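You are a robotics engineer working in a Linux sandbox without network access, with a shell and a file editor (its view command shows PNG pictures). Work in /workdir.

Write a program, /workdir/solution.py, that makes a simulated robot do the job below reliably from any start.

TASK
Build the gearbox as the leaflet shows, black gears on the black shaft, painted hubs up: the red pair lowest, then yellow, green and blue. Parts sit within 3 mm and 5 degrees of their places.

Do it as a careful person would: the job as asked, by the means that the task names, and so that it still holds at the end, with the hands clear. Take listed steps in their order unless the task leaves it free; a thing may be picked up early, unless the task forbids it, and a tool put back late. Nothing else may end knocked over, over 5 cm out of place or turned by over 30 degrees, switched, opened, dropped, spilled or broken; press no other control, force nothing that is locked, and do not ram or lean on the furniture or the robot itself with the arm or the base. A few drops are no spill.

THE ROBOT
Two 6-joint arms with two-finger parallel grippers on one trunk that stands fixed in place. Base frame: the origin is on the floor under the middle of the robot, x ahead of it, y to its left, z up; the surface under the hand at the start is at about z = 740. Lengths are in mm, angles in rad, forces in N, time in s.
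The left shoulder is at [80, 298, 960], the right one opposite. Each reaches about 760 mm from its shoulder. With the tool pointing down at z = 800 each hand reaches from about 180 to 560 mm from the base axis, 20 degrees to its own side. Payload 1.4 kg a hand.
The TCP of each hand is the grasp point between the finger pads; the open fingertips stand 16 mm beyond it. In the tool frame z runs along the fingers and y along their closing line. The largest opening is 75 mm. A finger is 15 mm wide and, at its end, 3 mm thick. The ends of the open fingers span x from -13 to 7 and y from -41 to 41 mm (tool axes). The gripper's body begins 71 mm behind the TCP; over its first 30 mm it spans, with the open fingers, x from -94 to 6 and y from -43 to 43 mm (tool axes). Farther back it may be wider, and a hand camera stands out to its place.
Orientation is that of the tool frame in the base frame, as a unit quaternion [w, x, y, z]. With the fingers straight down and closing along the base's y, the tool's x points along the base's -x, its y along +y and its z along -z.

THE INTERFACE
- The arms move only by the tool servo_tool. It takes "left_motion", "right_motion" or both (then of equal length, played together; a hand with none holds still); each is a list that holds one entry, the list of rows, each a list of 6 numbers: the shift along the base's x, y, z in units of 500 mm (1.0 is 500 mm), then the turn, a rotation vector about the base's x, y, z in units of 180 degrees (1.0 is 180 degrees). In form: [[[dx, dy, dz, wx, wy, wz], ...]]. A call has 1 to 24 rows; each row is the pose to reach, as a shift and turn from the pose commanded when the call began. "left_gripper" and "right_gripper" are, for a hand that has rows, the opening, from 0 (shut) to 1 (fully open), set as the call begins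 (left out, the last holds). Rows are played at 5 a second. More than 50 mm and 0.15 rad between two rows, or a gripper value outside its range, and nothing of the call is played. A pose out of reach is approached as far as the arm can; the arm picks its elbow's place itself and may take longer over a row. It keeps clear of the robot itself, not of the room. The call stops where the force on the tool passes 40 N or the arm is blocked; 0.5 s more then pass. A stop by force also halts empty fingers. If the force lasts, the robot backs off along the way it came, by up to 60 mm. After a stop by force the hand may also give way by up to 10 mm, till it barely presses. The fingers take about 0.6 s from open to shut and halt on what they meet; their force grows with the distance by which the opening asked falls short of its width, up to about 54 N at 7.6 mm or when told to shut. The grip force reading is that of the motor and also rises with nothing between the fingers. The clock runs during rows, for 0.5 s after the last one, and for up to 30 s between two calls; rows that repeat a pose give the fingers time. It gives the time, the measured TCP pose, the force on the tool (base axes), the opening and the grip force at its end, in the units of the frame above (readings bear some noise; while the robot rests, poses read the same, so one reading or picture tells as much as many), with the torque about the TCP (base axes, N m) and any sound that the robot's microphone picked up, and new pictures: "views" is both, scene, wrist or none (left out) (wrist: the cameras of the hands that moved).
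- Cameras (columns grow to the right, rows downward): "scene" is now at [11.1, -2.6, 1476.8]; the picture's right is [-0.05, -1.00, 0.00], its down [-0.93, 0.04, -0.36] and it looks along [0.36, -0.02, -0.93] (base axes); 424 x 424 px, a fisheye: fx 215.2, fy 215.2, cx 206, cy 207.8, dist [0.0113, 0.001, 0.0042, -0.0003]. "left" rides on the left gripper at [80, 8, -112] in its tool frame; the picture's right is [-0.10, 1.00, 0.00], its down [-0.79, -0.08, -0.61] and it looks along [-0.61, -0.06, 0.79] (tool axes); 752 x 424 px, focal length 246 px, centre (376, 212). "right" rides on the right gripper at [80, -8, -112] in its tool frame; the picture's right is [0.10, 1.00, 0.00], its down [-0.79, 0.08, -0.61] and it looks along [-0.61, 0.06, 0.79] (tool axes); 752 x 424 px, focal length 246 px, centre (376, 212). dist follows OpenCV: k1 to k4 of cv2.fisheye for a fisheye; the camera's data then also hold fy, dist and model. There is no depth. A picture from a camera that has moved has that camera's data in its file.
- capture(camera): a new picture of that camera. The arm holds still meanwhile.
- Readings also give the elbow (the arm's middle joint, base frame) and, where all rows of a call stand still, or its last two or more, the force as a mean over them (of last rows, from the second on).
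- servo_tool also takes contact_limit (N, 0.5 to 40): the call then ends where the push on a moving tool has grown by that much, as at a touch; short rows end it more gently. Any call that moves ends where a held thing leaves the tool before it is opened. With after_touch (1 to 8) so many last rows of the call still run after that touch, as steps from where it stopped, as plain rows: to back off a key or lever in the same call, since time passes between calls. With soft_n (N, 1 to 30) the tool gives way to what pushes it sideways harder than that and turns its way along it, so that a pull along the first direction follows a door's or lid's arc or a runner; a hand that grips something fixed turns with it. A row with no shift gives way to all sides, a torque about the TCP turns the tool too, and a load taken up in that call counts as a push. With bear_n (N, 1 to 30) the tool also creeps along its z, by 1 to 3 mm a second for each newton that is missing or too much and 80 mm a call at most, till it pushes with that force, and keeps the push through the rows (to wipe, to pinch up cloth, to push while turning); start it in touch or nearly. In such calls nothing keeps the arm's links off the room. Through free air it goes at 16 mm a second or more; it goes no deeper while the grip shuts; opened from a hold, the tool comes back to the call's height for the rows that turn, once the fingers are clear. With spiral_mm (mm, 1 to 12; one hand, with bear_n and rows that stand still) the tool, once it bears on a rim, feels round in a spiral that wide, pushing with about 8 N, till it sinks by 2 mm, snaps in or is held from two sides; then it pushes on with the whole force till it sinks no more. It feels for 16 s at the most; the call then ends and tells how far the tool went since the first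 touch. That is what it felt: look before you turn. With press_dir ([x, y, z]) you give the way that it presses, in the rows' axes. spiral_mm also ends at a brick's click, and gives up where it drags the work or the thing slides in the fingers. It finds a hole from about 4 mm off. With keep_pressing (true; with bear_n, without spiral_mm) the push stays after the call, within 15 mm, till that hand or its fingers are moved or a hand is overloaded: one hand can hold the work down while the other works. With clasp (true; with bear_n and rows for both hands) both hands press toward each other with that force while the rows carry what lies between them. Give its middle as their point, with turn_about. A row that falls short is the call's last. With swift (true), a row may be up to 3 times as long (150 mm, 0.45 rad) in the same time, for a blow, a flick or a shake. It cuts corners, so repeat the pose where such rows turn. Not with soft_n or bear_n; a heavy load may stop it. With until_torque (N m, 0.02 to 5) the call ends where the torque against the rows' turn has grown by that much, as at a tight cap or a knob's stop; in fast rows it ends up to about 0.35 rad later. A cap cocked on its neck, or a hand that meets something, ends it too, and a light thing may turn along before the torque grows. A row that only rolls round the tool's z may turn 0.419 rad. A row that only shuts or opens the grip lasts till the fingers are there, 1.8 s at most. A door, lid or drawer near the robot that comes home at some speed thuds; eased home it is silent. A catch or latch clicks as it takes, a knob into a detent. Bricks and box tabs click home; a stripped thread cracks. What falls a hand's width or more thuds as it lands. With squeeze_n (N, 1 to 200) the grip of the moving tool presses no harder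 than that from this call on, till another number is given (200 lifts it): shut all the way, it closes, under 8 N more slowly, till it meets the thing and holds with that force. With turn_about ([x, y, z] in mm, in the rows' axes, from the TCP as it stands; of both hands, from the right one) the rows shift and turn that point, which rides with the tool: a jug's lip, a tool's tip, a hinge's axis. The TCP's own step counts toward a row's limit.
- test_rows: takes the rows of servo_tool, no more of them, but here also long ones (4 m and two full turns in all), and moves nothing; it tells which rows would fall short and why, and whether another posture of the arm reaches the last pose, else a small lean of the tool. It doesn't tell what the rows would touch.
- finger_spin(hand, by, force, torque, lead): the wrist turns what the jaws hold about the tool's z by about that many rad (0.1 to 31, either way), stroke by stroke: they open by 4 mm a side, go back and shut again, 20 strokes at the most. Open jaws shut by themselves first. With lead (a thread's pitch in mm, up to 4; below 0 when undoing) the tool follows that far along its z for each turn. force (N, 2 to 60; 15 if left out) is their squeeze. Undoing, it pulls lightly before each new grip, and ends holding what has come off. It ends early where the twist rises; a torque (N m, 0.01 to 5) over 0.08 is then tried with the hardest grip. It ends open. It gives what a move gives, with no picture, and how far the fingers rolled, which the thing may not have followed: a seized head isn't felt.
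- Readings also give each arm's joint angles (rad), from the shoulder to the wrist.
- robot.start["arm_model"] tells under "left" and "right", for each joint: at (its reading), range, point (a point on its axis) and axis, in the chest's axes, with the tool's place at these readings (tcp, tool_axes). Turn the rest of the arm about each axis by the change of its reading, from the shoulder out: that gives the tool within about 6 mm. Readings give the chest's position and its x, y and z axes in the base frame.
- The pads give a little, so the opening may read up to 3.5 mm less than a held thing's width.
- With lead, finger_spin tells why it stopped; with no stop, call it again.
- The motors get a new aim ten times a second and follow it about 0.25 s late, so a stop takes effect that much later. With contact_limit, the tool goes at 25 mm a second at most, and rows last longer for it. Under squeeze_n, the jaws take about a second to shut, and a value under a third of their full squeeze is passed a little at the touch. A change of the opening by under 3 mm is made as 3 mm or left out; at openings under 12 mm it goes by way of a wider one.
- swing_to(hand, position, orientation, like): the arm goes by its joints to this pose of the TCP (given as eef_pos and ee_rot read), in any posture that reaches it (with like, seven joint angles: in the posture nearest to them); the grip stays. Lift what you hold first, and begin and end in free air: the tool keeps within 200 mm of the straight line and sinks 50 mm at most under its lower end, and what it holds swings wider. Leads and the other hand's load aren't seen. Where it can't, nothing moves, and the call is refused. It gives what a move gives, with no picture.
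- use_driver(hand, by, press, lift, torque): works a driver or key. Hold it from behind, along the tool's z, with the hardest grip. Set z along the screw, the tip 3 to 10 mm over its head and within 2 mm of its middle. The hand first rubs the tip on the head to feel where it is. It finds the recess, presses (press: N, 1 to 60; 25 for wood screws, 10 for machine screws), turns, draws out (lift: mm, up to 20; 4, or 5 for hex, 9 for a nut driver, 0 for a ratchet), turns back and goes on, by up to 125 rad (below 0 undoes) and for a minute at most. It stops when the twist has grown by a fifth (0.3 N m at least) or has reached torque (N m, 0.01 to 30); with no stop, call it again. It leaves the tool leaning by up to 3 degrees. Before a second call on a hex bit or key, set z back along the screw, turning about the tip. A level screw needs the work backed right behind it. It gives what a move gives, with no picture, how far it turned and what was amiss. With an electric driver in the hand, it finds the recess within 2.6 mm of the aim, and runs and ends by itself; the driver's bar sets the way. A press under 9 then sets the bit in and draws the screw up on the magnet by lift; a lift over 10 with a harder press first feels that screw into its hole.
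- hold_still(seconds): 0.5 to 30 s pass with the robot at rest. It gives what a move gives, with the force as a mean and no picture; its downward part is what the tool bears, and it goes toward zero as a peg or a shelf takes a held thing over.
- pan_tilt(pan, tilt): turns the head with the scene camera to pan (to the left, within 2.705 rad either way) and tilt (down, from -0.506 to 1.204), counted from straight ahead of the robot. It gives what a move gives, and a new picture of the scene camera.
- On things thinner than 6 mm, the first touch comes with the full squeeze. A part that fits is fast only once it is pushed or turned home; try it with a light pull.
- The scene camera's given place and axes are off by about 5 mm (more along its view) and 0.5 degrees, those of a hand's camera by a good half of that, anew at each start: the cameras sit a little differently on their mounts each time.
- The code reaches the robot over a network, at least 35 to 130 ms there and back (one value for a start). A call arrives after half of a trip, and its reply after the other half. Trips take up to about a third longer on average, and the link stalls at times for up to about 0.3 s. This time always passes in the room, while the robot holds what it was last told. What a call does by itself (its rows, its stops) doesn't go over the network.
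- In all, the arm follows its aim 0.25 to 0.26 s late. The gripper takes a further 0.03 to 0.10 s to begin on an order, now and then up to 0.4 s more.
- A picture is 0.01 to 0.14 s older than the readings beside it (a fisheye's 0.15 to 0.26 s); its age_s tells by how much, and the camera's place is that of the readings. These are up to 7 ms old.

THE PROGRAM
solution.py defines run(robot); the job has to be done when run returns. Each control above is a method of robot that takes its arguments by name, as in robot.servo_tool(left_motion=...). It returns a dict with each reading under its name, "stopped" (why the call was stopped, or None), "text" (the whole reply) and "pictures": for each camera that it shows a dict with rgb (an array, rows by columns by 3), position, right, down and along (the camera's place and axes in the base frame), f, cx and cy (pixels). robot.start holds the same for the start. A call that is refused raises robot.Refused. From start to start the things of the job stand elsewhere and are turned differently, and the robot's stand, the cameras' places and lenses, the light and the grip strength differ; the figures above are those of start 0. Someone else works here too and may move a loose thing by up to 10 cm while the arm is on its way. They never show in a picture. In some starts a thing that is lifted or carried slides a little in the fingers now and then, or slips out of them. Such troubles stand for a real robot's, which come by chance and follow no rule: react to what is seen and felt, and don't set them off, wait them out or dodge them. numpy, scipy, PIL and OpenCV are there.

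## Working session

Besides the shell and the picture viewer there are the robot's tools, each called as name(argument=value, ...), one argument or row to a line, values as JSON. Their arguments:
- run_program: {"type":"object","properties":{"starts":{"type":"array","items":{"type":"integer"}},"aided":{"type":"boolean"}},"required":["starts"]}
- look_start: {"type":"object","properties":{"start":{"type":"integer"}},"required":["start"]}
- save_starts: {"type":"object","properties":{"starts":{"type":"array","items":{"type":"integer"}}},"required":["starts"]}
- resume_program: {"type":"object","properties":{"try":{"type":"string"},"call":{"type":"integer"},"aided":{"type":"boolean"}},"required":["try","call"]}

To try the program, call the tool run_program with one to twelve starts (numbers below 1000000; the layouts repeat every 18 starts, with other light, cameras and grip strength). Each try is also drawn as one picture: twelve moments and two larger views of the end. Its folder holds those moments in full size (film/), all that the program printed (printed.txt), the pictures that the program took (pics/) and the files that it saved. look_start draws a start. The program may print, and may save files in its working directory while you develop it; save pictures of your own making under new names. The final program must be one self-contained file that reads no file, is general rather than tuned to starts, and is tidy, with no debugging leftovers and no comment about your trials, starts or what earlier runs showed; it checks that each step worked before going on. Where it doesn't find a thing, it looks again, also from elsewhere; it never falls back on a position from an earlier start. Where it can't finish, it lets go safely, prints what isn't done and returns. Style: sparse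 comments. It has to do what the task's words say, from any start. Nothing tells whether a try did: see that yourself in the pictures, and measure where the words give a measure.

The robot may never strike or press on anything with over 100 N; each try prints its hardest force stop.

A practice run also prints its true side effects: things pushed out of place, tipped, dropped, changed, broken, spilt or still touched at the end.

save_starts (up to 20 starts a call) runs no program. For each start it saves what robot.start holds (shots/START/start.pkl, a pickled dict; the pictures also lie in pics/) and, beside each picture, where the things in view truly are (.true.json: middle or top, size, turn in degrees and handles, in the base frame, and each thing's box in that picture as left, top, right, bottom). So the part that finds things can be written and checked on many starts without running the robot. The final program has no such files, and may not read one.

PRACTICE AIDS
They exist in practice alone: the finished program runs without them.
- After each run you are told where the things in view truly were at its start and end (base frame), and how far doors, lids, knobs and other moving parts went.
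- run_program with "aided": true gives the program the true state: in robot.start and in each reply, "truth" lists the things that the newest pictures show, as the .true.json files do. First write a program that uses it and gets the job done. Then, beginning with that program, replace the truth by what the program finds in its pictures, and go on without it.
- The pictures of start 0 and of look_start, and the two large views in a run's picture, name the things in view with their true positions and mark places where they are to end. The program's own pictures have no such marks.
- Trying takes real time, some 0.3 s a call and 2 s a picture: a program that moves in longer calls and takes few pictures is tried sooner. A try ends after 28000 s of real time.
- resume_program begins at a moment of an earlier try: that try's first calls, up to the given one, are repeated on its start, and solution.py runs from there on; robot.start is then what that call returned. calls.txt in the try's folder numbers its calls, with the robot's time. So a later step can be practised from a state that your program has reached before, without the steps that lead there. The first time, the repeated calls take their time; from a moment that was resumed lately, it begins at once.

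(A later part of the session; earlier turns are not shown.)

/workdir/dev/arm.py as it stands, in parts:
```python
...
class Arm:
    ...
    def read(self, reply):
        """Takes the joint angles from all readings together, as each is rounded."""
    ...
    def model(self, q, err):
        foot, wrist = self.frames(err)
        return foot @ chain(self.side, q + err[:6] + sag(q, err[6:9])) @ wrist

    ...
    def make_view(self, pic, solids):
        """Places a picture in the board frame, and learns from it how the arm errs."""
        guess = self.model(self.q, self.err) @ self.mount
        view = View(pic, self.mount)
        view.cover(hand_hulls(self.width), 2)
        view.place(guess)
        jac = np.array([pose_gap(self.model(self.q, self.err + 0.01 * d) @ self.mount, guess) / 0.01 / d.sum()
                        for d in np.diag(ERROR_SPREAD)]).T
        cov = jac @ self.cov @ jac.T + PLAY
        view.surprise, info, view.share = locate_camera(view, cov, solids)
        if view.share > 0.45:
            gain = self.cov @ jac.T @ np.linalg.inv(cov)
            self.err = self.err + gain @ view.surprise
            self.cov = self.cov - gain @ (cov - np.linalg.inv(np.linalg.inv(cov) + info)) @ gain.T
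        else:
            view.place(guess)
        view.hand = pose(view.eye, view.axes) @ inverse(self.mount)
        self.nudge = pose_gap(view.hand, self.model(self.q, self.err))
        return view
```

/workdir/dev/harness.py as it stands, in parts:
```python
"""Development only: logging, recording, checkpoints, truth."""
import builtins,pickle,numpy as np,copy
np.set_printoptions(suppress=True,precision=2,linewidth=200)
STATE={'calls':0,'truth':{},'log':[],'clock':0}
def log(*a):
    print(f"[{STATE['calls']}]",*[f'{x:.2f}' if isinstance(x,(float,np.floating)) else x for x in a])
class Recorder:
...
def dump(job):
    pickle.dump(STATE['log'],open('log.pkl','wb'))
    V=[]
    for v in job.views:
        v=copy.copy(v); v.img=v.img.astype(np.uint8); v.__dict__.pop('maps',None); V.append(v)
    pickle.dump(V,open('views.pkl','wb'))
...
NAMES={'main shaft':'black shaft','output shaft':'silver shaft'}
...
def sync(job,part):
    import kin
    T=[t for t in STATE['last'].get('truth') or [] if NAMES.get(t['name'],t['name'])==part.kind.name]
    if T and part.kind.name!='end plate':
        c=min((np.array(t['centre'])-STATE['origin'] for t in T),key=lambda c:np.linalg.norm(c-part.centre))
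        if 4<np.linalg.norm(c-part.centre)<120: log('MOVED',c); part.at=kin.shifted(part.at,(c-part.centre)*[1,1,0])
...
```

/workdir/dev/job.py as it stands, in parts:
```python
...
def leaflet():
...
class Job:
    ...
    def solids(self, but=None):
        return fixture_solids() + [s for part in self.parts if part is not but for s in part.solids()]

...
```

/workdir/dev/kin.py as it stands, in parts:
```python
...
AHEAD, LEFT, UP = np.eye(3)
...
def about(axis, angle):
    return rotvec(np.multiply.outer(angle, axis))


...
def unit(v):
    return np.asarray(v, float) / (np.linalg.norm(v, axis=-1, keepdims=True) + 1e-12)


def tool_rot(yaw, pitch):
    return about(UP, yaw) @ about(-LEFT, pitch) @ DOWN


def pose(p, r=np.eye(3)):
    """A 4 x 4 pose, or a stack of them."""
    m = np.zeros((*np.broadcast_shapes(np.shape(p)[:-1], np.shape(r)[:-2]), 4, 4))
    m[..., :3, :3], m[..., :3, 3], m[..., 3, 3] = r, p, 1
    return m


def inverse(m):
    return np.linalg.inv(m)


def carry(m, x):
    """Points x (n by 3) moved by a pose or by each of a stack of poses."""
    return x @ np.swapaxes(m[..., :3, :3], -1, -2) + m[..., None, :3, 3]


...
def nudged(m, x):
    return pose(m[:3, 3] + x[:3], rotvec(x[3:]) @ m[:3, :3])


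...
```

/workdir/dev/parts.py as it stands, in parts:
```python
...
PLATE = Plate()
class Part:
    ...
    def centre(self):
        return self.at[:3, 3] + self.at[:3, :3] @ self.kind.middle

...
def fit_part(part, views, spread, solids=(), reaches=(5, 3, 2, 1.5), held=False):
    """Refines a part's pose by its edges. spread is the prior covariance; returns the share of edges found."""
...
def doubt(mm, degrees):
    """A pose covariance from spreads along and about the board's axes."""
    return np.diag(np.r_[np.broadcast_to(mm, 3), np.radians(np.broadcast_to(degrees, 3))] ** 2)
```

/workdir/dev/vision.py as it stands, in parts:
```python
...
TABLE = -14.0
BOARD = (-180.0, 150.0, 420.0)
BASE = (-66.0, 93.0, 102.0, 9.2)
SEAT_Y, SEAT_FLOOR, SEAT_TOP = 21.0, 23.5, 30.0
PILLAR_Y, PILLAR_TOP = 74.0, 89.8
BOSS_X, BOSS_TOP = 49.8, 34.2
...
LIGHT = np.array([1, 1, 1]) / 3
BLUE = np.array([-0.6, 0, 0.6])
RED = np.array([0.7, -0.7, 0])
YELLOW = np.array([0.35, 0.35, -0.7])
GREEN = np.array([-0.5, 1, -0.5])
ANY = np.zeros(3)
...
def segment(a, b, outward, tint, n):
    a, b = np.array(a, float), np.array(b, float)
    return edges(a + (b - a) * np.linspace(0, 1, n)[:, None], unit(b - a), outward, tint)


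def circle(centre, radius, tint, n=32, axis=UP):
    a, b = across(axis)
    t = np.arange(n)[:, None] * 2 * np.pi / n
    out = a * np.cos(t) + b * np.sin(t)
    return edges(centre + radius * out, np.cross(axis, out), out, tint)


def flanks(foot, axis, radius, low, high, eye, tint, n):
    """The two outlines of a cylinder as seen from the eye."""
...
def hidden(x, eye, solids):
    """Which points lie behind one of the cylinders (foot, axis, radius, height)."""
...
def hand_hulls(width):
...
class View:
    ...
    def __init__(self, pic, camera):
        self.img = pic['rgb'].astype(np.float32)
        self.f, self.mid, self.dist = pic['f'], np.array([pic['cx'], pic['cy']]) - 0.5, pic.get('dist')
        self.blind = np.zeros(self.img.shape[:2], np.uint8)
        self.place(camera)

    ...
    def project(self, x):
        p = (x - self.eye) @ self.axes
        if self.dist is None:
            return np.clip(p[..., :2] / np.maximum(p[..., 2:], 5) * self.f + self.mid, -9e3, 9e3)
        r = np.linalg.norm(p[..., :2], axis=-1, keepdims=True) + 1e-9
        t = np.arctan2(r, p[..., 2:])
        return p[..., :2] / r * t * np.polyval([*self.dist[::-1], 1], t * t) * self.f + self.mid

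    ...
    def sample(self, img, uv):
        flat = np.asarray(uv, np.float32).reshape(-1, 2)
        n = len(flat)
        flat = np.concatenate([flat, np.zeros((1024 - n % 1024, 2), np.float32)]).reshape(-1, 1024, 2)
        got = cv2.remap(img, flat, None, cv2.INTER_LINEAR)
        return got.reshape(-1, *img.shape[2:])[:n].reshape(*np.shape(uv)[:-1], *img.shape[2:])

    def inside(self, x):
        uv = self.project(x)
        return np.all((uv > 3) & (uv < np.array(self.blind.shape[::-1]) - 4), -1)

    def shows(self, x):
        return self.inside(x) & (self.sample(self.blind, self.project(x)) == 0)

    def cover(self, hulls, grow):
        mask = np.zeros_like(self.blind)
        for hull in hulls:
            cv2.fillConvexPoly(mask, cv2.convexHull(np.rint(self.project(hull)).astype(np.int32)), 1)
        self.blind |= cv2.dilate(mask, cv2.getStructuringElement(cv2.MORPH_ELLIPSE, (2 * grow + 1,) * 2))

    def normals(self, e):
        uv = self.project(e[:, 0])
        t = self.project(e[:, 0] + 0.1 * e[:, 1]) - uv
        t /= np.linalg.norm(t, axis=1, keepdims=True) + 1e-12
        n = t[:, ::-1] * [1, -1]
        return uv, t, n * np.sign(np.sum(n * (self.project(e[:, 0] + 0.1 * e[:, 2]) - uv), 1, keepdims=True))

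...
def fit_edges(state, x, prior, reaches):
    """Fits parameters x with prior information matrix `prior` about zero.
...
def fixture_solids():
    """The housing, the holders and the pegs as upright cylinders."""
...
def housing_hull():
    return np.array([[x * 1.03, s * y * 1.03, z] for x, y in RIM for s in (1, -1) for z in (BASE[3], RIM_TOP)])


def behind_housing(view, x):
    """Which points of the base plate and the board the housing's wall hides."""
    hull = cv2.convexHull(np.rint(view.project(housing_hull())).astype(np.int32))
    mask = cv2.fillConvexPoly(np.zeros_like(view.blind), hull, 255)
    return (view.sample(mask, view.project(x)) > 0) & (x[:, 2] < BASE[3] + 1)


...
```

```bash
cd /workdir && python3 - <<'EOF'
s=open('dev/harness.py').read()
s=s.replace("""    print(f"[{STATE['calls']}]",*[f'{x:.2f}' if isinstance(x,(float,np.floating)) else x for x in a])""","""    if STATE.get('file') is None: STATE['file']=sys.stdout if os.environ.get('OFFLINE') else open('dbg.txt','w')
    print(re.sub(' +',' ',' '.join([f"[{STATE['calls']}]",*[f'{x:.2f}' if isinstance(x,(float,np.floating)) else str(x) for x in a]])),file=STATE['file'],flush=True)""")
s=s.replace("import builtins,pickle","import sys,os,re,builtins,pickle")
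open('dev/harness.py','w').write(s)
EOF
cat > tmp/ds.py <<'EOF'
import sys,os,pickle,glob; sys.path.insert(0,'/workdir/dev'); os.environ['OFFLINE']='1'
from harness import *
from job import *
import cv2
KINDS={s.kind.name:s.kind for s in leaflet()}
def load(run,n=12):
    V=pickle.load(open(f'/workdir/runs/{run}/views.pkl','rb'))[:n]
    for v in V: v.img=v.img.astype(np.float32)
    L=pickle.load(open(f'/workdir/runs/{run}/log.pkl','rb'))[:18]; T={}
    for _,_,r in L:
        for t in r.get('truth') or []: T[(t['name'],tuple(np.round(np.array(t['centre'])/15)))]=t
    o=np.array([t['centre'] for t in T.values() if t['name']=='main shaft'][0])-[105,150,50]; out=[]
    for t in T.values():
        k=KINDS.get(NAMES.get(t['name'],t['name']))
        if k is None: continue
        c=np.array(t['centre'])-o; tilt=[v for kk,v in t.items() if 'tilt' in kk or 'tip' in kk]; tilt=tilt[0] if tilt else 0
        f=c.copy(); f[2]=t['foot_top_z'][0]-754
        p=Part(k,pose(f) if k is not PLATE else pose(f-[0,21,0],about(UP,np.pi/2))); p.tilt=tilt; p.true=c+[0,0,.5]; out.append(p)
    return V,out
RUNS=sorted(os.path.basename(d) for d in glob.glob('/workdir/runs/016_*'))+['015_start0']
def crop(v,x,half=45,size=150):
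    uv=v.project(np.array([x],float))[0]; r=half*v.f/((x-v.eye)@v.axes[:,2]); s=size/2/r
    M=np.array([[-s,0,size/2+s*uv[0]],[0,-s,size/2+s*uv[1]]]); return cv2.warpAffine(v.img.astype(np.uint8),M,(size,size),flags=cv2.INTER_CUBIC)
def sheet(ims,cols,f='/workdir/tmp/a.png'):
    ims=list(ims)
    while len(ims)%cols: ims.append(ims[0]*0)
    cv2.imwrite(f,np.vstack([np.hstack(ims[i:i+cols]) for i in range(0,len(ims),cols)])[...,::-1])
EOF
python3 - <<'EOF'
import sys; sys.path.insert(0,'/workdir/tmp')
from ds import *
ims=[]
for run in RUNS:
    V,T=load(run); print(run,len(T),[(p.kind.name,p.true.round(),p.tilt) for p in T if p.tilt or p.at[2,3]<-3])
    for p in T:
        if p.tilt or p.at[2,3]<-3:
            vs=sorted([v for v in V if v.shows(p.true[None])[0] and (p.true-v.eye)@v.axes[:,2]>0],key=lambda v:np.linalg.norm(v.eye-p.true))
            ims+=[crop(v,p.true,38,125) for v in vs[:2]]
sheet(ims,12)
EOF
```

```text
016_start19 18 [('dowel pin', array([-194., -248.,   -2.]), 0), ('black gear with the red hub', array([-88., 432.,  -2.]), 90), ('silver gear with the green hub', array([ 162., -342.,    2.]), 25), ('silver gear with the blue hub', array([-192., -153.,    2.]), 27)]
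016_start20 18 [('black gear with the blue hub', array([-69., 433.,   2.]), 27)]
016_start21 18 [('black gear with the red hub', array([-213.,  243.,   -8.]), 180), ('silver gear with the green hub', array([-193., -208.,    2.]), 25), ('dowel pin', array([ 154., -282.,   -2.]), 0)]
016_start22 18 [('ball bearing', array([-187.,  -14.,    2.]), 40), ('silver gear with the yellow hub', array([-185., -252.,    6.]), 32), ('silver gear with the blue hub', array([ 165., -361.,    0.]), 24)]
016_start23 18 [('black gear with the yellow hub', array([-188.,   62.,    2.]), 45), ('silver gear with the blue hub', array([-185.,  -33.,    4.]), 39)]
016_start24 18 [('black gear with the blue hub', array([-187.,  201.,    4.]), 36), ('silver gear with the blue hub', array([-189., -278.,    2.]), 31), ('dowel pin', array([ 157., -315.,   -2.]), 0)]
016_start27 18 [('black gear with the red hub', array([-217.,  232.,   -8.]), 180)]
016_start29 18 [('ball bearing', array([-185., -201.,    2.]), 52), ('silver gear with the red hub', array([-188., -286.,    4.]), 25), ('silver gear with the yellow hub', array([-188., -106.,    4.]), 27)]
016_start30 18 [('silver gear with the red hub', array([-191., -180.,    4.]), 22), ('silver gear with the green hub', array([-185., -282.,    4.]), 35)]
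016_start31 18 [('black gear with the blue hub', array([-187.,  255.,    4.]), 37)]
016_start33 18 [('black gear with the yellow hub', array([-188.,  173.,    2.]), 45)]
016_start34 18 [('shift drum', array([ 156., -304.,   32.]), 0)]
015_start0 18 []
```

View /workdir/tmp/a.png

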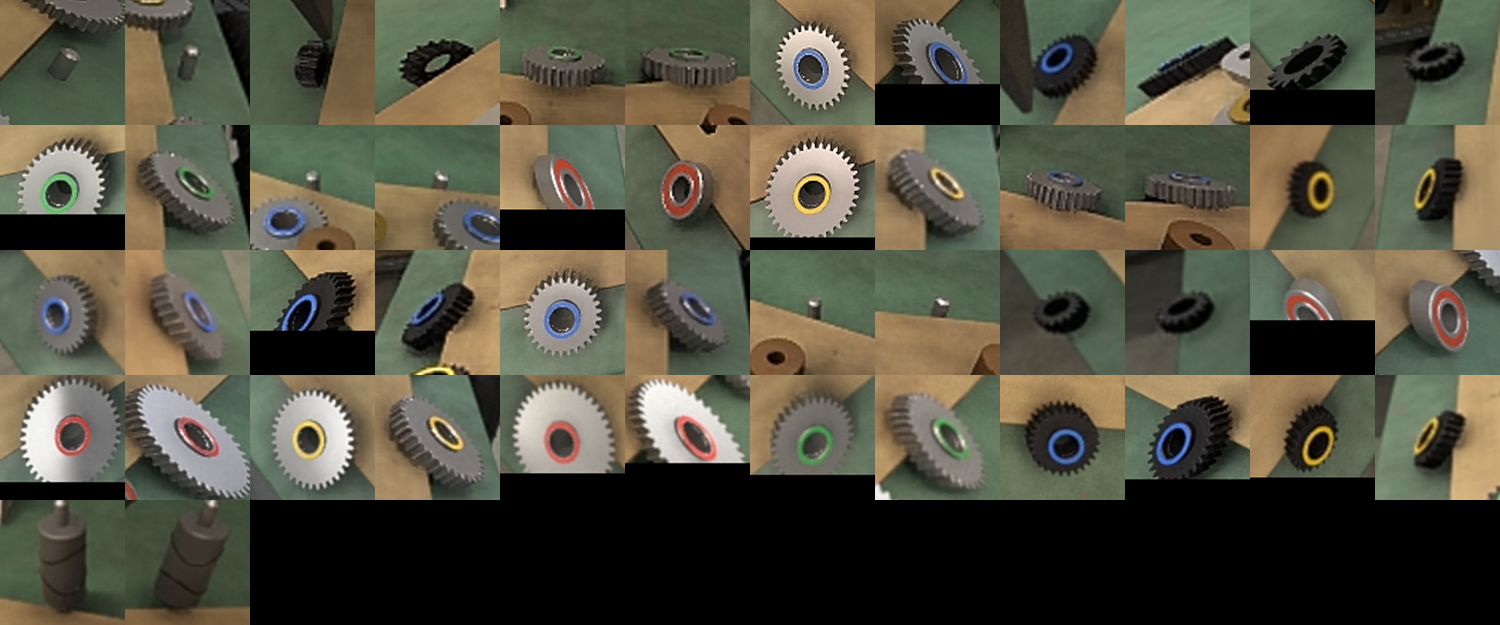

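```bash
cd /workdir && cat > tmp/c1.py <<'EOF'
import sys; sys.path.insert(0,'/workdir/tmp')
from ds import *
rng=np.random.default_rng(0)
def ring(z,r0,r1,n=60):
    t=rng.uniform(0,6.3,n); r=rng.uniform(r0,r1,n); return np.c_[r*np.cos(t),r*np.sin(t),np.full(n,z)],np.tile(UP,(n,1))
def side(z0,z1,r,n=120):
    t=rng.uniform(0,6.3,n); o=np.c_[np.cos(t),np.sin(t),0*t]; return o*r+UP*rng.uniform(z0,z1,n)[:,None],o
S={}
for run in RUNS:
    V,T=load(run); sol=fixture_solids()
    for p in T:
        if not p.tilt: fit_part(p,[v for v in V if v.shows(p.centre[None])[0]],doubt([1,1,.3],.01),sol)
    allsol=sol+[s for p in T for s in p.solids()]
    for v in V:
        g=np.c_[rng.uniform(-175,145,1500),rng.uniform(-415,415,1500),np.zeros(1500)]
        g=g[v.shows(g)&~hidden(g,v.eye,allsol)&((abs(g[:,1])>150)|(g[:,0]<-75))]
        w=v.sample(v.img,v.project(g)); ref=np.median(w,0)
        def add(name,x,n=None,so=allsol):
            ok=v.shows(x)&~hidden(x,v.eye,so)&(np.linalg.norm(x-v.eye,axis=1)<420)
            if n is not None: ok&=np.sum(unit(v.eye-x)*n,1)>.45
            if ok.any(): S.setdefault(name,[]).append(np.c_[v.sample(v.img,v.project(x[ok])),np.tile(ref,(ok.sum(),1))])
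        add('wood',g[:200])
        add('table',np.r_[np.c_[rng.uniform(-215,-190,100),rng.uniform(-400,400,100),np.full(100,-14)],np.c_[rng.uniform(-200,200,100),rng.choice([-1,1],100)*rng.uniform(450,500,100),np.full(100,-14)]])
        add('base',np.c_[rng.uniform(70,88,40),rng.choice([-1,1],40)*rng.uniform(75,98,40),np.full(40,9.2)],UP)
        for s in(1,-1): x,n=side(3,18,14); add('brown',x+[105,150*s,0],n)
        for p in T:
            if p.tilt: continue
            k=p.kind; L=[]
            if k is PLATE: L=[('brass',)+ring(14,9.5,12.5)]; L=[(a,x+[0,21,0],n) for a,x,n in L]+[('plate',ring(10,0,9)[0]+[0,50,0],ring(10,0,9)[1])]
            elif k.paint: L=[(k.paint,)+ring(13,8.6,9.6)]+([(k.stuff,)+ring(10,13,k.radius-2)] if k.radius>15 else [])+[(k.stuff+' side',)+side(2,8,k.radius)]
            elif k is BEARING: L=[('seal',)+ring(11,11.7,13.3),('steel side',)+side(2,9,17.5)]
            elif k is WASHER: L=[('washer',)+ring(2,9.5,11.5)]
            elif k is DRUM: L=[('drum',)+side(22,70,14)]
            elif k is DOWEL: L=[('dowel',)+side(12,19,4)]
            else: L=[(k.name,)+side(30,85,7.5)]
            for name,x,n in L: add(name,carry(p.at,x),n@p.at[:3,:3].T)
S={k:np.concatenate(v) for k,v in S.items()}; pickle.dump(S,open('tmp/colours.pkl','wb'))
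EOF
python3 tmp/c1.py; cat > tmp/c2.py <<'EOF'
import pickle,numpy as np,cv2
np.set_printoptions(suppress=True,precision=2,linewidth=200)
S=pickle.load(open('tmp/colours.pkl','rb'))
print(np.percentile(S['wood'][:,3:],[1,50,99],axis=0))
im=np.full((700,1400,3),255,np.uint8); rng=np.random.default_rng(1)
P=[]
for k,s in S.items():
    c=s[:,:3]/s[:,3:]*[1.2,1,.68]; m=c.mean(1); a=(c[:,0]-c[:,1])/(m+.15); b=((c[:,0]+c[:,1])/2-c[:,2])/(m+.15); l=np.log(m+.05)
    print(f'{k:13s}',len(s),*[np.percentile(x,[3,25,50,75,97]) for x in (a,b,l)])
EOF
python3 tmp/c2.py
```

```text
[[131.29 106.06  69.  ]
 [160.66 130.47  89.48]
 [193.88 160.91 114.69]]
wood          21324 [0.16 0.17 0.18 0.19 0.21] [0.33 0.37 0.38 0.39 0.4 ] [-0.39 -0.08  0.01  0.07  0.16]
table         3332 [-0.22 -0.19 -0.16 -0.14 -0.11] [0.09 0.11 0.12 0.13 0.14] [-0.7  -0.38 -0.29 -0.19 -0.06]
base          3138 [-0.2  -0.18 -0.17 -0.16 -0.01] [-0.26 -0.24 -0.23 -0.21  0.  ] [-0.62 -0.44 -0.37 -0.31 -0.09]
brown         5218 [0.29 0.31 0.33 0.34 0.37] [0.44 0.48 0.5  0.52 0.56] [-1.46 -1.17 -1.04 -0.92 -0.73]
seal          5511 [0.37 0.64 0.74 0.82 0.93] [0.29 0.46 0.54 0.6  0.68] [-0.35 -0.18 -0.1  -0.05  0.09]
dowel         2590 [0.02 0.12 0.14 0.15 0.18] [0.15 0.24 0.27 0.3  0.37] [-0.71 -0.49 -0.39 -0.29 -0.16]
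silver shaft  3573 [0.02 0.07 0.09 0.12 0.15] [0.12 0.16 0.2  0.25 0.31] [-0.58 -0.42 -0.35 -0.3  -0.16]
yellow        4476 [0.03 0.1  0.13 0.15 0.19] [0.31 0.46 0.54 0.62 0.75] [0.   0.2  0.29 0.35 0.45]
black         7589 [-0.34  0.03  0.05  0.06  0.21] [-0.11  0.05  0.06  0.12  0.69] [-1.28 -0.99 -0.84 -0.63 -0.13]
black side    3860 [0.05 0.11 0.15 0.2  0.29] [0.08 0.16 0.24 0.32 0.43] [-2.64 -2.15 -1.83 -1.48 -0.81]
blue          4137 [-0.25 -0.19 -0.16 -0.11 -0.04] [-0.6  -0.5  -0.42 -0.35 -0.18] [-0.24 -0.06  0.02  0.1   0.27]
steel side    4787 [0.04 0.09 0.12 0.14 0.18] [0.11 0.19 0.23 0.27 0.34] [-1.11 -0.79 -0.65 -0.5  -0.21]
black shaft   3631 [-0.08  0.06  0.09  0.11  0.19] [0.1  0.14 0.16 0.19 0.33] [-1.67 -1.43 -1.32 -1.2  -0.78]
washer        5553 [0.22 0.23 0.24 0.25 0.27] [0.58 0.63 0.65 0.68 0.71] [-0.46 -0.3  -0.21 -0.16 -0.06]
red           3397 [0.37 0.6  0.72 0.84 1.  ] [0.25 0.38 0.45 0.52 0.61] [-0.47 -0.22 -0.12 -0.    0.15]
steel         7852 [-0.03  0.02  0.03  0.04  0.07] [0.01 0.07 0.08 0.09 0.15] [-0.42 -0.12  0.01  0.19  0.62]
drum          1080 [0.02 0.06 0.07 0.09 0.13] [0.1  0.14 0.16 0.17 0.25] [-1.16 -0.8  -0.68 -0.58 -0.4 ]
green         5250 [-0.66 -0.53 -0.44 -0.35 -0.18] [0.15 0.2  0.22 0.25 0.28] [-0.51 -0.24 -0.14 -0.05  0.07]
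brass         780 [0.2  0.22 0.23 0.24 0.25] [0.55 0.61 0.63 0.65 0.68] [-0.37 -0.25 -0.2  -0.12  0.05]
plate         780 [0.02 0.03 0.04 0.04 0.05] [0.06 0.07 0.08 0.08 0.1 ] [-0.03  0.1   0.15  0.22  0.28]
```

```bash
cd /workdir && cat > tmp/c2.py <<'EOF'
import pickle,numpy as np
np.set_printoptions(suppress=True,precision=2,linewidth=200)
S=pickle.load(open('tmp/colours.pkl','rb'))
S['woodshade']=S['wood'][S['wood'][:,1]/S['wood'][:,4]<.68]
for k,s in S.items():
    c=s[:,:3]/s[:,3:]*[1.2,1,.68]; m=c.mean(1)+.04; u=c@[.9,0,-.9]/m; w=c@[.66,-1.11,.45]/m; l=np.log(m)
    print(f'{k:13s}',*[np.percentile(x,[4,16,50,84,96]) for x in (u,w,l)])
EOF
python3 tmp/c2.py
```

```text
wood          [0.44 0.45 0.47 0.48 0.5 ] [-0.03 -0.02 -0.01  0.    0.01] [-0.36 -0.15 -0.    0.08  0.14]
table         [-0.01  0.01  0.04  0.06  0.07] [-0.29 -0.26 -0.22 -0.19 -0.18] [-0.7  -0.49 -0.3  -0.16 -0.08]
base          [-0.37 -0.35 -0.33 -0.3  -0.05] [-0.07 -0.06 -0.05 -0.04 -0.02] [-0.63 -0.5  -0.38 -0.28 -0.12]
brown         [0.71 0.74 0.78 0.86 0.93] [0.06 0.07 0.09 0.11 0.12] [-1.46 -1.28 -1.07 -0.89 -0.78]
seal          [0.51 0.71 0.93 1.07 1.15] [0.24 0.36 0.47 0.54 0.57] [-0.34 -0.24 -0.12 -0.01  0.07]
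dowel         [0.2  0.29 0.36 0.42 0.48] [-0.06 -0.02 -0.    0.01  0.01] [-0.7  -0.56 -0.41 -0.26 -0.18]
silver shaft  [0.14 0.18 0.26 0.35 0.4 ] [-0.06 -0.03 -0.01  0.    0.01] [-0.57 -0.48 -0.37 -0.28 -0.2 ]
yellow        [0.37 0.47 0.59 0.71 0.8 ] [-0.24 -0.2  -0.15 -0.09 -0.06] [0.01 0.15 0.28 0.37 0.43]
black         [-0.03  0.07  0.09  0.24  0.78] [-0.46 -0.09  0.01  0.03  0.06] [-1.28 -1.07 -0.86 -0.55 -0.22]
black side    [0.18 0.31 0.5  0.74 0.92] [-0.02  0.    0.04  0.12  0.26] [-2.75 -2.41 -1.89 -1.35 -0.89]
blue          [-0.71 -0.64 -0.5  -0.35 -0.22] [0.02 0.04 0.06 0.08 0.09] [-0.24 -0.12  0.01  0.13  0.24]
steel side    [0.15 0.22 0.32 0.4  0.47] [-0.03 -0.01 -0.    0.01  0.02] [-1.11 -0.89 -0.67 -0.44 -0.25]
black shaft   [0.14 0.2  0.26 0.34 0.51] [-0.18 -0.05  0.01  0.04  0.07] [-1.69 -1.52 -1.36 -1.17 -0.88]
washer        [0.72 0.76 0.8  0.83 0.86] [-0.12 -0.11 -0.09 -0.07 -0.04] [-0.45 -0.35 -0.22 -0.15 -0.08]
red           [0.45 0.63 0.82 1.01 1.11] [0.25 0.36 0.48 0.62 0.69] [-0.43 -0.28 -0.13  0.05  0.13]
steel         [0.02 0.07 0.09 0.11 0.16] [-0.04 -0.02 -0.01 -0.    0.01] [-0.36 -0.17 -0.    0.34  0.59]
drum          [0.14 0.18 0.21 0.27 0.36] [-0.04 -0.02 -0.01  0.01  0.02] [-1.17 -0.9  -0.7  -0.55 -0.44]
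green         [-0.06 -0.04  0.    0.05  0.09] [-0.79 -0.69 -0.55 -0.41 -0.29] [-0.5  -0.32 -0.15 -0.03  0.05]
brass         [0.67 0.72 0.76 0.79 0.82] [-0.11 -0.11 -0.09 -0.08 -0.07] [-0.38 -0.29 -0.22 -0.08  0.03]
plate         [0.08 0.08 0.09 0.1  0.11] [-0.01 -0.01 -0.    0.    0.01] [-0.03  0.05  0.14  0.23  0.27]
woodshade     [0.32 0.42 0.46 0.58 0.77] [-0.02 -0.01  0.    0.03  0.08] [-1.33 -0.77 -0.46 -0.39 -0.36]
```

```bash
cd /workdir && cat > dev/parts.py <<'EOF'
import numpy as np
from kin import *
from vision import *

BORE, HUB = 7.6, 10.55
# The point of the finger pads that a part's axis passes through, in the tool frame.
PAD = np.array([1.5, 0, 11.5])
PAINTS = {'red': RED, 'yellow': YELLOW, 'green': GREEN, 'blue': BLUE}
OUTLINE = {'black': -LIGHT, 'steel': ANY, 'brass': YELLOW}
STUFFS = [*OUTLINE, *PAINTS]


def patch(stuff, start, end, weight=1.0, at=(0, 0)):
    """Samples (place, normal, stuff, area) of the band between two circles (radius, z); it faces right of that way."""
    (r0, z0), (r1, z1) = start, end
    length = np.hypot(r1 - r0, z1 - z0)
    area = np.pi * (r0 + r1) * length
    k = np.arange(int(8 + np.sqrt(area)))
    t, out = (k + 0.5) / len(k), about(UP, 2.39996 * k)[:, :, 0]
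    r, z = r0 + (r1 - r0) * t, z0 + (z1 - z0) * t
    normal = (out * (z1 - z0) - UP * (r1 - r0)) / length
    return np.c_[out * r[:, None] + UP * z[:, None] + [*at, 0], normal, np.full(len(k), STUFFS.index(stuff)), weight * area * r / r.sum()]


class Round:
    """A kind of turned part: its sections (from, to, radius) along z, its surface, and where the fingers may take it."""
    spins = pose(np.zeros(3), about(UP, np.radians(np.arange(0, 360, 10))))

    def __init__(self, name, sections, stuff, grips, skin, rings=(), paint=None):
        self.name, self.sections, self.stuff, self.grips, self.rings, self.paint = name, sections, stuff, grips, rings, paint
        self.skin = np.concatenate(skin)
        self.height, self.radius = sections[-1][1], max(r for _, _, r in sections)
        self.middle = UP * self.height / 2
        self.long = self.height > 2 * self.radius
        self.tilts = (0, 90) if self.long else (0, 25, 45, 90, 150, 180) if paint else (0, 25, 45, 90)

    def solids(self):
        return [(UP * low, UP, r, high - low) for low, high, r in self.sections]

    def edges(self, eye):
        out = [circle(UP * z, r, tint, 36) for z, r, tint in self.rings if (eye[2] - z) * (z - self.middle[2]) > 0]
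        if self.paint is None:
            for low, high, r in self.sections:
                out += [circle(UP * z, r, ANY, int(8 + 1.5 * r)) for z in (low, high)]
                if high - low > 8:
                    out.append(flanks(np.zeros(3), UP, r, low + 2, high - 2, eye, OUTLINE[self.stuff], int((high - low) / 2)))
        return np.concatenate(out or [np.zeros((0, 4, 3))])

    def grasps(self):
        """Tool poses in the part's frame, and the widths there."""
        turns = tool_rot(0, np.radians(np.arange(-180, 180, 5)))
        tools = np.concatenate([pose(UP * z - turns @ PAD, turns) for z in self.grips])
        return tools, np.full(len(tools), 2 * self.radius)


class Plate:
    """The end plate, with its bar along y and its arm along x."""
    name, stuff, paint, height, radius, long, tilts = 'end plate', 'steel', 'brass', 14.0, 87.0, False, (0, 8)
    middle, spins = UP * 5, np.eye(4)[None]
    holes = [(0, PILLAR_Y), (0, -PILLAR_Y), (BOSS_X, 0)]
    skin = np.concatenate([patch('brass', (14, 14), (BORE, 14), 2, (0, y)) for y in (-SEAT_Y, SEAT_Y)]
                          + [patch('steel', (13, z), (5, z), 1, at) for z in (0, 10) for at in [*holes, (0, 50), (0, -50), (26, 0)]])

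    def solids(self):
        discs = [(0, y, 13, 10) for y in np.r_[-74:-30:11, 41:75:11]] + [(x, 0, 12, 10) for x in (26, 38, 50)]
        discs += [(0, y, 20, 10) for y in (-21, -7, 7, 21)] + [(0, y, 14, 14) for y in (-21, 21)]
        return [(np.array([x, y, 0.0]), UP, r, h) for x, y, r, h in discs]

    def edges(self, eye):
        out = [circle([x, y, 10], 4.25, -LIGHT, 14) for x, y in self.holes] + [segment([-20, -19, 10], [-20, 19, 10], -AHEAD, ANY, 12)]
        for s in (1, -1):
            end = circle([0, s * PILLAR_Y, 10], 13, ANY, 28)
            out += [circle([0, s * SEAT_Y, 13.4], 14, YELLOW, 32), circle([0, s * SEAT_Y, 13.4], BORE, -YELLOW, 20),
                    end[s * end[:, 2, 1] > 0], segment([23, s * 12, 10], [49, s * 12, 10], s * LEFT, ANY, 9)]
            out += [segment([x, s * 40, 10], [x, s * 73, 10], np.sign(x) * AHEAD, ANY, 11) for x in (13, -13)]
        return np.concatenate(out)

    def grasps(self):
        places = [((0, y), yaw, width) for y, width in ((-56, 26), (-45, 26), (-21, 40), (21, 40), (45, 26), (56, 26)) for yaw in (90, -90)]
        places += [((x, 0), yaw, 24) for x in (30, 40) for yaw in (0, 180)]
        pitches = np.radians(np.arange(-30, 60, 5))
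        turns = [tool_rot(np.radians(yaw), pitches) for _, yaw, _ in places]
        tools = np.concatenate([pose([*at, 7.7] - r @ PAD, r) for (at, _, _), r in zip(places, turns)])
        return tools, np.repeat([width for _, _, width in places], len(pitches)).astype(float)


def gear(stuff, paint, diameter):
    r, name = diameter / 2, f"{'black' if stuff == 'black' else 'silver'} gear with the {paint} hub"
    skin = [patch(stuff, (BORE, 0), (r, 0)), patch(stuff, (r, 0), (r, 10)), patch(stuff, (r, 10), (HUB + 1, 10)),
            patch(paint, (HUB, 13), (BORE, 13), r / 4)]
    rings = [(13, HUB, PAINTS[paint]), (13, BORE, -PAINTS[paint])]
    return Round(name, [(0, 10, r), (10, 13, HUB)], stuff, (5.5, 7.7), skin, rings, paint)


def rod(name, stuff, sections, grips):
    skin = [patch(stuff, *band) for low, high, r in sections if high - low > 8
            for band in (((0, low), (r, low)), ((r, low), (r, high)), ((r, high), (0, high)))]
    return Round(name, sections, stuff, grips, skin)


def shaft(name, stuff, length):
    return rod(name, stuff, [(0, 3.5, 4), (3.5, length - 3.5, 7.5), (length - 3.5, length, 4)], (length - 22, length - 12))


BEARING = Round('ball bearing', [(0, 11, 17.5)], 'steel', (7.7, 9, 10.3),
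                [patch('red', (10.4, 0), (14.6, 0), 2), patch('steel', (17.5, 0), (17.5, 11)), patch('red', (14.6, 11), (10.4, 11), 2)],
                [(z, r, s * RED) for z in (0, 11) for r, s in ((14.6, 1), (10.4, -1))])
MAIN_SHAFT, OUTPUT_SHAFT = shaft('black shaft', 'black', 100), shaft('silver shaft', 'steel', 94)
BLACK_GEARS = [gear('black', paint, d) for paint, d in zip(PAINTS, (25, 31, 35, 40))]
SILVER_GEARS = [gear('steel', paint, d) for paint, d in zip(PAINTS, (58, 52, 47, 43))]
WASHER = Round('thrust washer', [(0, 2, 13)], 'brass', (2.5, 4.5), [patch('brass', (BORE, 0), (13, 0)), patch('brass', (13, 2), (BORE, 2))],
               [(z, r, s * YELLOW) for z in (0, 2) for r, s in ((13, 1), (BORE, -1))])
DRUM = rod('shift drum', 'steel', [(0, 18, 4), (18, 74, 14), (74, 88, 4), (88, 91, 2)], (50, 62))
DOWEL = rod('dowel pin', 'steel', [(0, 2, 2), (2, 20, 4), (20, 22, 2)], (16.5, 18))
PLATE = Plate()


class Part:
    def __init__(self, kind, at):
        self.kind, self.at = kind, at
        self.fitted = False

    @property
    def centre(self):
        return self.at[:3, 3] + self.at[:3, :3] @ self.kind.middle

    @property
    def tilt(self):
        return np.degrees(np.arccos(np.clip(self.at[2, 2], -1, 1)))

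    def solids(self, shrink=0.3):
        return [(self.at[:3, 3] + self.at[:3, :3] @ foot + shrink * self.at[:3, 2], self.at[:3, 2], r - shrink, h - 2 * shrink)
                for foot, _, r, h in self.kind.solids()]

    def outline(self):
        """Points all over the part, in its own frame."""
        return np.concatenate([circle(foot + z * UP, r, ANY, int(6 + r))[:, 0] for foot, _, r, h in self.kind.solids()
                               for z in np.linspace(0, h, int(h / 8) + 2)])

    def posts(self):
        """The part as upright posts (x, y, radius, top)."""
        if abs(self.at[2, 2]) > 0.995:
            return np.array([[*foot[:2], r, max(foot[2], foot[2] + h * axis[2])] for foot, axis, r, h in self.solids(0)])
        x = carry(self.at, self.outline())
        return np.c_[x[:, :2], np.full(len(x), 1.5), x[:, 2]]


def moved_edges(e, m):
    out = e.copy()
    out[:, :3] = e[:, :3] @ m[:3, :3].T
    out[:, 0] += m[:3, 3]
    return out


def fit_part(part, views, spread, solids=(), reaches=(5, 3, 2, 1.5), held=False):
    """Refines a part's pose by its edges. spread is the prior covariance; returns the share of edges found."""
    start, middle = part.at, pose(part.kind.middle)
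    models = [(view, part.kind.edges(carry(inverse(start), view.eye[None])[0])) for view in views]
    models = [(view, e) for view, e in models if len(e)]

    def usable(view, e):
        seen = view.inside(e[:, 0]) if held else view.shows(e[:, 0])
        return seen & ~hidden(e[:, 0], view.eye, [*part.solids(), *solids])

    def state(x):
        part.at = nudged(start @ middle, x) @ inverse(middle)
        placed = [(view, moved_edges(e, part.at)) for view, e in models]
        return [(view, e, lambda view=view, e=e: usable(view, e)) for view, e in placed]

    return fit_edges(state, np.zeros(6), np.linalg.inv(spread), reaches)[2] if models else 0.0


def doubt(mm, degrees):
    """A pose covariance from spreads along and about the board's axes."""
    return np.diag(np.r_[np.broadcast_to(mm, 3), np.radians(np.broadcast_to(degrees, 3))] ** 2)
EOF
cat > dev/detect.py <<'EOF'
import cv2
import numpy as np
from kin import *
from vision import *
from parts import *

# Mean and spread of warmth, hue and log brightness, in a picture balanced on the wooden board.
COLOURS = [('ground', 0.47, 0.025, -0.01, 0.015, 0.0, 0.22), ('ground', 0.53, 0.07, 0.0, 0.03, -0.6, 0.3),
           ('ground', 0.04, 0.035, -0.22, 0.04, -0.35, 0.35), ('ground', -0.33, 0.04, -0.05, 0.02, -0.38, 0.2),
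           ('ground', 0.79, 0.07, 0.09, 0.03, -1.05, 0.3), ('ground', 0.25, 0.12, -0.12, 0.04, -0.2, 0.3),
           ('steel', 0.09, 0.05, -0.01, 0.025, 0.05, 0.35), ('steel', 0.27, 0.09, -0.01, 0.025, -0.55, 0.28),
           ('black', 0.1, 0.08, 0.0, 0.05, -1.0, 0.3), ('black', 0.35, 0.22, 0.03, 0.08, -1.8, 0.45),
           ('red', 0.88, 0.2, 0.47, 0.13, -0.12, 0.28), ('yellow', 0.62, 0.14, -0.15, 0.055, 0.25, 0.2),
           ('green', 0.0, 0.07, -0.55, 0.14, -0.15, 0.25), ('blue', -0.5, 0.16, 0.06, 0.035, 0.0, 0.25),
           ('brass', 0.79, 0.06, -0.09, 0.025, -0.22, 0.22)]
ZONE = (-235.0, 185.0, 490.0)


def ground_level(x):
    level = np.full(x.shape[:-1], TABLE)
    for near, far, half, top in ((*BOARD, 0), BASE):
        level[(x[..., 0] > near) & (x[..., 0] < far) & (np.abs(x[..., 1]) < half)] = top
    return level


def evidence(view):
    """For each pixel and stuff, from -1 to 1, how much better the stuff explains it than the ground does."""
    if view.maps is None:
        board = np.stack(np.meshgrid(np.arange(-175, 146, 8.0), np.arange(-415, 416, 8.0), 0.0), -1).reshape(-1, 3)
        wood = view.sample(view.img, view.project(board[view.shows(board) & (ground_level(board) == 0)]))
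        wood = wood[wood[:, 0] > 1.25 * wood[:, 2]]
        c = view.img / np.float32(np.median(wood, 0) / [1.2, 1, 0.68] if len(wood) > 20 else 130)
        light = c.mean(-1) + np.float32(0.04)
        traits = [c @ np.float32([0.9, 0, -0.9]) / light, c @ np.float32([0.66, -1.11, 0.45]) / light, np.log(light)]
        cost = dict.fromkeys(STUFFS, np.inf) | {'ground': -3.5}
        for name, *model in COLOURS:
            misfit = sum(((t - mean) / spread) ** 2 + 2 * float(np.log(spread)) for t, mean, spread in zip(traits, model[::2], model[1::2]))
            cost[name] = np.minimum(cost[name], misfit)
        view.maps = np.stack([np.tanh((cost['ground'] - cost[name]) / 4) for name in STUFFS], -1).astype(np.float16)
    return view.maps


def solid_hull(foot, axis, radius, height):
    return np.concatenate([circle(foot + z * axis, radius, ANY, 12, axis)[:, 0] for z in (0, height)])


def resting(kind, x):
    """Poses of a part lowered onto the ground, from rows of x, y, heading and tilt."""
    turn = about(UP, x[:, 2]) @ about(LEFT, x[:, 3])
    m = pose(x[:, :2] @ np.eye(3)[:2] - turn @ kind.middle, turn)
    points = carry(m, np.r_[kind.skin[:, :3], Part(kind, None).outline()])
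    m[:, 2, 3] += (ground_level(points) - points[..., 2]).max(1)
    return m


class Finder:
    """Scores poses of parts by the colours in some views; pixels of things already known do not count."""

    def __init__(self, views, hulls):
        self.views, self.open = views, [view.blind == 0 for view in views]
        self.random = np.random.default_rng(0)
        for view, free in zip(views, self.open):
            table = np.array([[x, y, TABLE] for x in np.linspace(ZONE[0], 400, 30) for y in np.linspace(-560, 560, 50)])
            free &= view.outline([table[(table - view.eye) @ view.axes[:, 2] > 20]]) > 0
        self.explain(hulls)

    def explain(self, hulls):
        for view, free in zip(self.views, self.open):
            free &= view.outline(hulls, 1) == 0

    def probe(self, k, x, stuff):
        """The evidence at points x in the k-th view, and how much a square millimetre counts there."""
        view = self.views[k]
        u, v = np.moveaxis(np.rint(view.project(x)).astype(int), -1, 0)
        rows, columns = self.open[k].shape
        inside = (u >= 0) & (u < columns) & (v >= 0) & (v < rows)
        u, v = u * inside, v * inside
        nearness = np.minimum(260 ** 2 / np.sum((x - view.eye) ** 2, -1), 1.3)
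        return evidence(view)[v, u, stuff], nearness * (inside & self.open[k][v, u])

    def score(self, kind, poses):
        """How well parts at these poses match, from -1 to 1, and how many full views' worth of them is seen."""
        skin = kind.skin
        x, normals = carry(poses, skin[:, :3]), skin[:, 3:6] @ np.swapaxes(poses[:, :3, :3], 1, 2)
        total, seen = np.zeros((2, len(poses)))
        for k, view in enumerate(self.views):
            rows = view.inside(poses[:, :3, 3], -40)
            if rows.any():
                found, weight = self.probe(k, x[rows], skin[:, 6].astype(int))
                weight *= np.maximum(np.sum(unit(view.eye - x[rows]) * normals[rows], -1), 0) * skin[:, 7] / (0.25 * skin[:, 7].sum())
                total[rows] += np.sum(found * weight, 1)
                seen[rows] += weight.sum(1)
        return total / (seen + 0.15 + 0.05 * len(self.views)), seen

    def seeds(self, kind, allowed):
        """The places where the kind's stuffs show most."""
        cell = 2.5
        grid = np.stack(np.meshgrid(np.arange(ZONE[0], ZONE[1], cell), np.arange(-ZONE[2], ZONE[2], cell), [0.0], indexing='ij'), -1)[:, :, 0]
        grid[..., 2], ok, out = ground_level(grid), allowed(grid), []
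        body = [(kind.stuff, z) for z in ((kind.radius, 0.7 * kind.height) if kind.long else (min(kind.height, 8),))]
        for stuff, z in body + [(STUFFS[int(s)], 11) for s in np.unique(kind.skin[:, 6]) if STUFFS[int(s)] != kind.stuff]:
            found, weight = np.array([self.probe(k, grid[ok] + UP * z, STUFFS.index(stuff)) for k in range(len(self.views))]).swapaxes(0, 1)
            heat = np.zeros(ok.shape)
            heat[ok] = np.sum((found + 0.6) * weight, 0) / (weight.sum(0) + 0.5)
            heat = cv2.GaussianBlur(np.maximum(heat, 0), (0, 0), min(0.5 * kind.radius, 7) / cell)
            peaks = np.argwhere((heat == cv2.dilate(heat, np.ones((9, 9)))) & (heat > 0.1))
            out += [grid[i, j, :2] for i, j in sorted(peaks, key=lambda p: -heat[tuple(p)])[:5]]
        return np.array(out).reshape(-1, 2)

    def search(self, kind, allowed):
        """The best resting pose of a part of this kind, and its score."""
        seeds, tilts = self.seeds(kind, allowed), np.radians(kind.tilts)
        if not len(seeds):
            return -1.0, None
        count, reach = 50 if kind.radius < 40 else 400, 0.15 * max(kind.height, 2 * kind.radius)

        def rate(x):
            leaning = np.abs(np.sin(2 * x[:, 3])) > 1e-6
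            return self.score(kind, resting(kind, x))[0] - 0.04 * leaning - 0.02 * (x[:, 3] > 0) - 2 * ~allowed(x)

        x = np.array([[*seed, 0, tilt] for seed in seeds for tilt in tilts])
        merit = np.full(len(x), -9.0)
        for keep, scale in zip((99, 14, 8, 5, 3, 3, 2, 2), (1, 0.7, 0.5, 0.35, 0.25, 0.15, 0.1, 0.06)):
            x = x[np.argsort(-merit)[:keep]]
            spread = np.c_[np.tile([reach, reach, 4 if scale == 1 else 0.7], (len(x), 1)), 0.3 * np.abs(np.sin(2 * x[:, 3])).round(6)]
            steps = self.random.normal(size=(len(x), count // 2 if scale == 1 else count, 4)) * scale * spread[:, None]
            steps[:, 0] = 0
            tries = x[:, None] + steps
            merits = rate(tries.reshape(-1, 4)).reshape(len(x), -1)
            x, merit = tries[np.arange(len(x)), merits.argmax(1)], merits.max(1)
        return merit.max(), resting(kind, x[[merit.argmax()]])[0]
EOF
python3 - <<'EOF'
s=open('/workdir/dev/vision.py').read()
s=s.replace("""        self.blind = np.zeros(self.img.shape[:2], np.uint8)
""","""        self.blind, self.maps = np.zeros(self.img.shape[:2], np.uint8), None
""")
s=s.replace("""    def inside(self, x):
        uv = self.project(x)
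        return np.all((uv > 3) & (uv < np.array(self.blind.shape[::-1]) - 4), -1)
""","""    def inside(self, x, margin=3):
        uv = self.project(x)
        return np.all((uv > margin) & (uv < np.array(self.blind.shape[::-1]) - 1 - margin), -1)
""")
a=s.index("    def cover("); b=s.index("    def normals(")
s=s[:a]+'''    def outline(self, hulls, grow=0):
        """The pixels that convex bodies, each given by its points, cover."""
        mask = np.zeros_like(self.blind)
        for hull in hulls:
            if len(hull) and ((hull - self.eye) @ self.axes[:, 2]).max() > 10:
                cv2.fillConvexPoly(mask, cv2.convexHull(np.rint(self.project(hull)).astype(np.int32)), 255)
        return cv2.dilate(mask, cv2.getStructuringElement(cv2.MORPH_ELLIPSE, (2 * grow + 1,) * 2))

'''+s[b:]
s=s.replace("""    hull = cv2.convexHull(np.rint(view.project(housing_hull())).astype(np.int32))
    mask = cv2.fillConvexPoly(np.zeros_like(view.blind), hull, 255)
    return (view.sample(mask, view.project(x)) > 0)""","""    return (view.sample(view.outline([housing_hull()]), view.project(x)) > 0)""")
open('/workdir/dev/vision.py','w').write(s)
s=open('/workdir/dev/arm.py').read()
s=s.replace("view.cover(hand_hulls(self.width), 2)","view.blind = view.outline(hand_hulls(self.width), 2)")
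open('/workdir/dev/arm.py','w').write(s)
s=open('/workdir/tmp/ds.py').read()
s=s.replace("v.img=v.img.astype(np.float32)","v.img=v.img.astype(np.float32); v.maps=None").replace("p.tilt=tilt","p.ttilt=tilt")
open('/workdir/tmp/ds.py','w').write(s)
EOF
cat > tmp/d1.py <<'EOF'
import sys,time; sys.path.insert(0,'/workdir/tmp')
from ds import *
from detect import *
def hulls(p): return [solid_hull(*s) for s in p.solids(-1)]
def zone(x): return (x[...,0]>ZONE[0])&(x[...,0]<ZONE[1])&(abs(x[...,1])<ZONE[2])
HOME=[(MAIN_SHAFT,pose([105,150,0])),(OUTPUT_SHAFT,pose([105,-150,0])),(WASHER,pose([105,225,8])),(WASHER,pose([105,-225,8])),(PLATE,pose([-60,330,9],about(UP,np.pi/2)))]
for run in [r for r in RUNS if len(sys.argv)<2 or r.split('start')[1] in sys.argv[1:]]:
    V,T=load(run); t0=time.time(); out=[]
    F=Finder(V,[housing_hull()]+[solid_hull(*s) for s in fixture_solids() if s[3]>15]); found=[]
    for k,at in HOME:
        q,seen=F.score(k,at[None]); out.append(f'{k.name[:8]} {q[0]:.2f}'); found.append(Part(k,at))
    for p in found: F.explain(hulls(p))
    for k in [*SILVER_GEARS,BEARING,BEARING,*BLACK_GEARS[::-1],DRUM,DOWEL,DOWEL]:
        q,at=F.search(k,zone); p=Part(k,at); F.explain(hulls(p)); t=min([t for t in T if t.kind is k],key=lambda t:np.linalg.norm(t.true-p.centre))
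        e=np.linalg.norm(t.true-p.centre); out.append(f"{k.name[:2]}{(k.paint or '')[:1]} {q:.2f} {e:.0f}"+(f" t{p.tilt:.0f}/{t.ttilt}" if p.tilt or t.ttilt else '')+(' !!!' if e>4 else ''))
    q2=[round(F.search(k,zone)[0],2) for k in (DOWEL,DRUM,BLACK_GEARS[0],SILVER_GEARS[3],BEARING,WASHER)]
    print(run[4:],f'{time.time()-t0:.0f}s','|'.join(out),'false',*q2,flush=True)
EOF
python3 tmp/d1.py 19 21 34
```

```text
Traceback (most recent call last):
  File "/workdir/tmp/d1.py", line 2, in <module>
    from ds import *
  File "/workdir/tmp/ds.py", line 3, in <module>
    from job import *
  File "/workdir/dev/job.py", line 5, in <module>
    from parts import *
  File "/workdir/dev/parts.py", line 56, in <module>
    class Plate:
  File "/workdir/dev/parts.py", line 62, in Plate
    + [patch('steel', (13, z), (5, z), 1, at) for z in (0, 10) for at in [*holes, (0, 50), (0, -50), (26, 0)]])
                                                                           ^^^^^
NameError: name 'holes' is not defined
```

```bash
cd /workdir && python3 - <<'EOF'
s=open('dev/parts.py').read()
s=s.replace("[patch('steel', (13, z), (5, z), 1, at) for z in (0, 10) for at in [*holes, (0, 50), (0, -50), (26, 0)]])","[patch('steel', (12, 10), (5, 10), 1, at) for at in [*holes, (0, 50), (0, -50), (26, 0)]])")
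open('dev/parts.py','w').write(s)
EOF
python3 tmp/d1.py 19 21 34
```

```text
start19 11s black sh 0.48|silver s 0.57|thrust w 0.57|thrust w 0.53|end plat 0.60|sir 0.72 460 t90/0 !!!|siy 0.63 163 t180/0 !!!|sig 0.39 338 t180/25 !!!|sib 0.44 291 t0/27 !!!|ba 0.54 0 t0/0|ba 0.50 399 t43/0 !!!|blb 0.35 608 t90/0 !!!|blg 0.38 0 t0/0|bly 0.25 271 t65/0 !!!|blr 0.23 556 t69/90 !!!|sh 0.72 473 t0/0 !!!|do 0.70 244 !!!|do 0.70 107 t90/0 !!! false 0.67 0.57 0.21 0.51 0.48 -1.0
start21 12s black sh 0.43|silver s 0.56|thrust w 0.61|thrust w 0.61|end plat 0.59|sir 0.63 0 t0/0|siy 0.78 1|sig 0.43 3 t180/25|sib 0.63 1|ba 0.61 0|ba 0.57 216 t39/0 !!!|blb 0.57 0|blg 0.52 0 t0/0|bly 0.43 0|blr 0.34 411 t90/180 !!!|sh 0.71 493 !!!|do 0.63 258 t90/0 !!!|do 0.62 250 t90/0 !!! false 0.61 0.61 0.24 0.38 0.51 -1.0
start34 13s black sh 0.45|silver s 0.50|thrust w 0.61|thrust w 0.68|end plat 0.60|sir 0.72 0 t0/0|siy 0.61 0|sig 0.64 0|sib 0.75 0 t0/0|ba 0.48 0|ba 0.41 200 t65/0 !!!|blb 0.52 1 t0/0|blg 0.54 1|bly 0.53 559 t90/0 !!!|blr 0.26 367 t90/0 !!!|sh 0.46 423 !!!|do 0.63 1|do 0.58 331 t90/0 !!! false 0.55 0.34 0.25 0.26 0.34 -1.0
```

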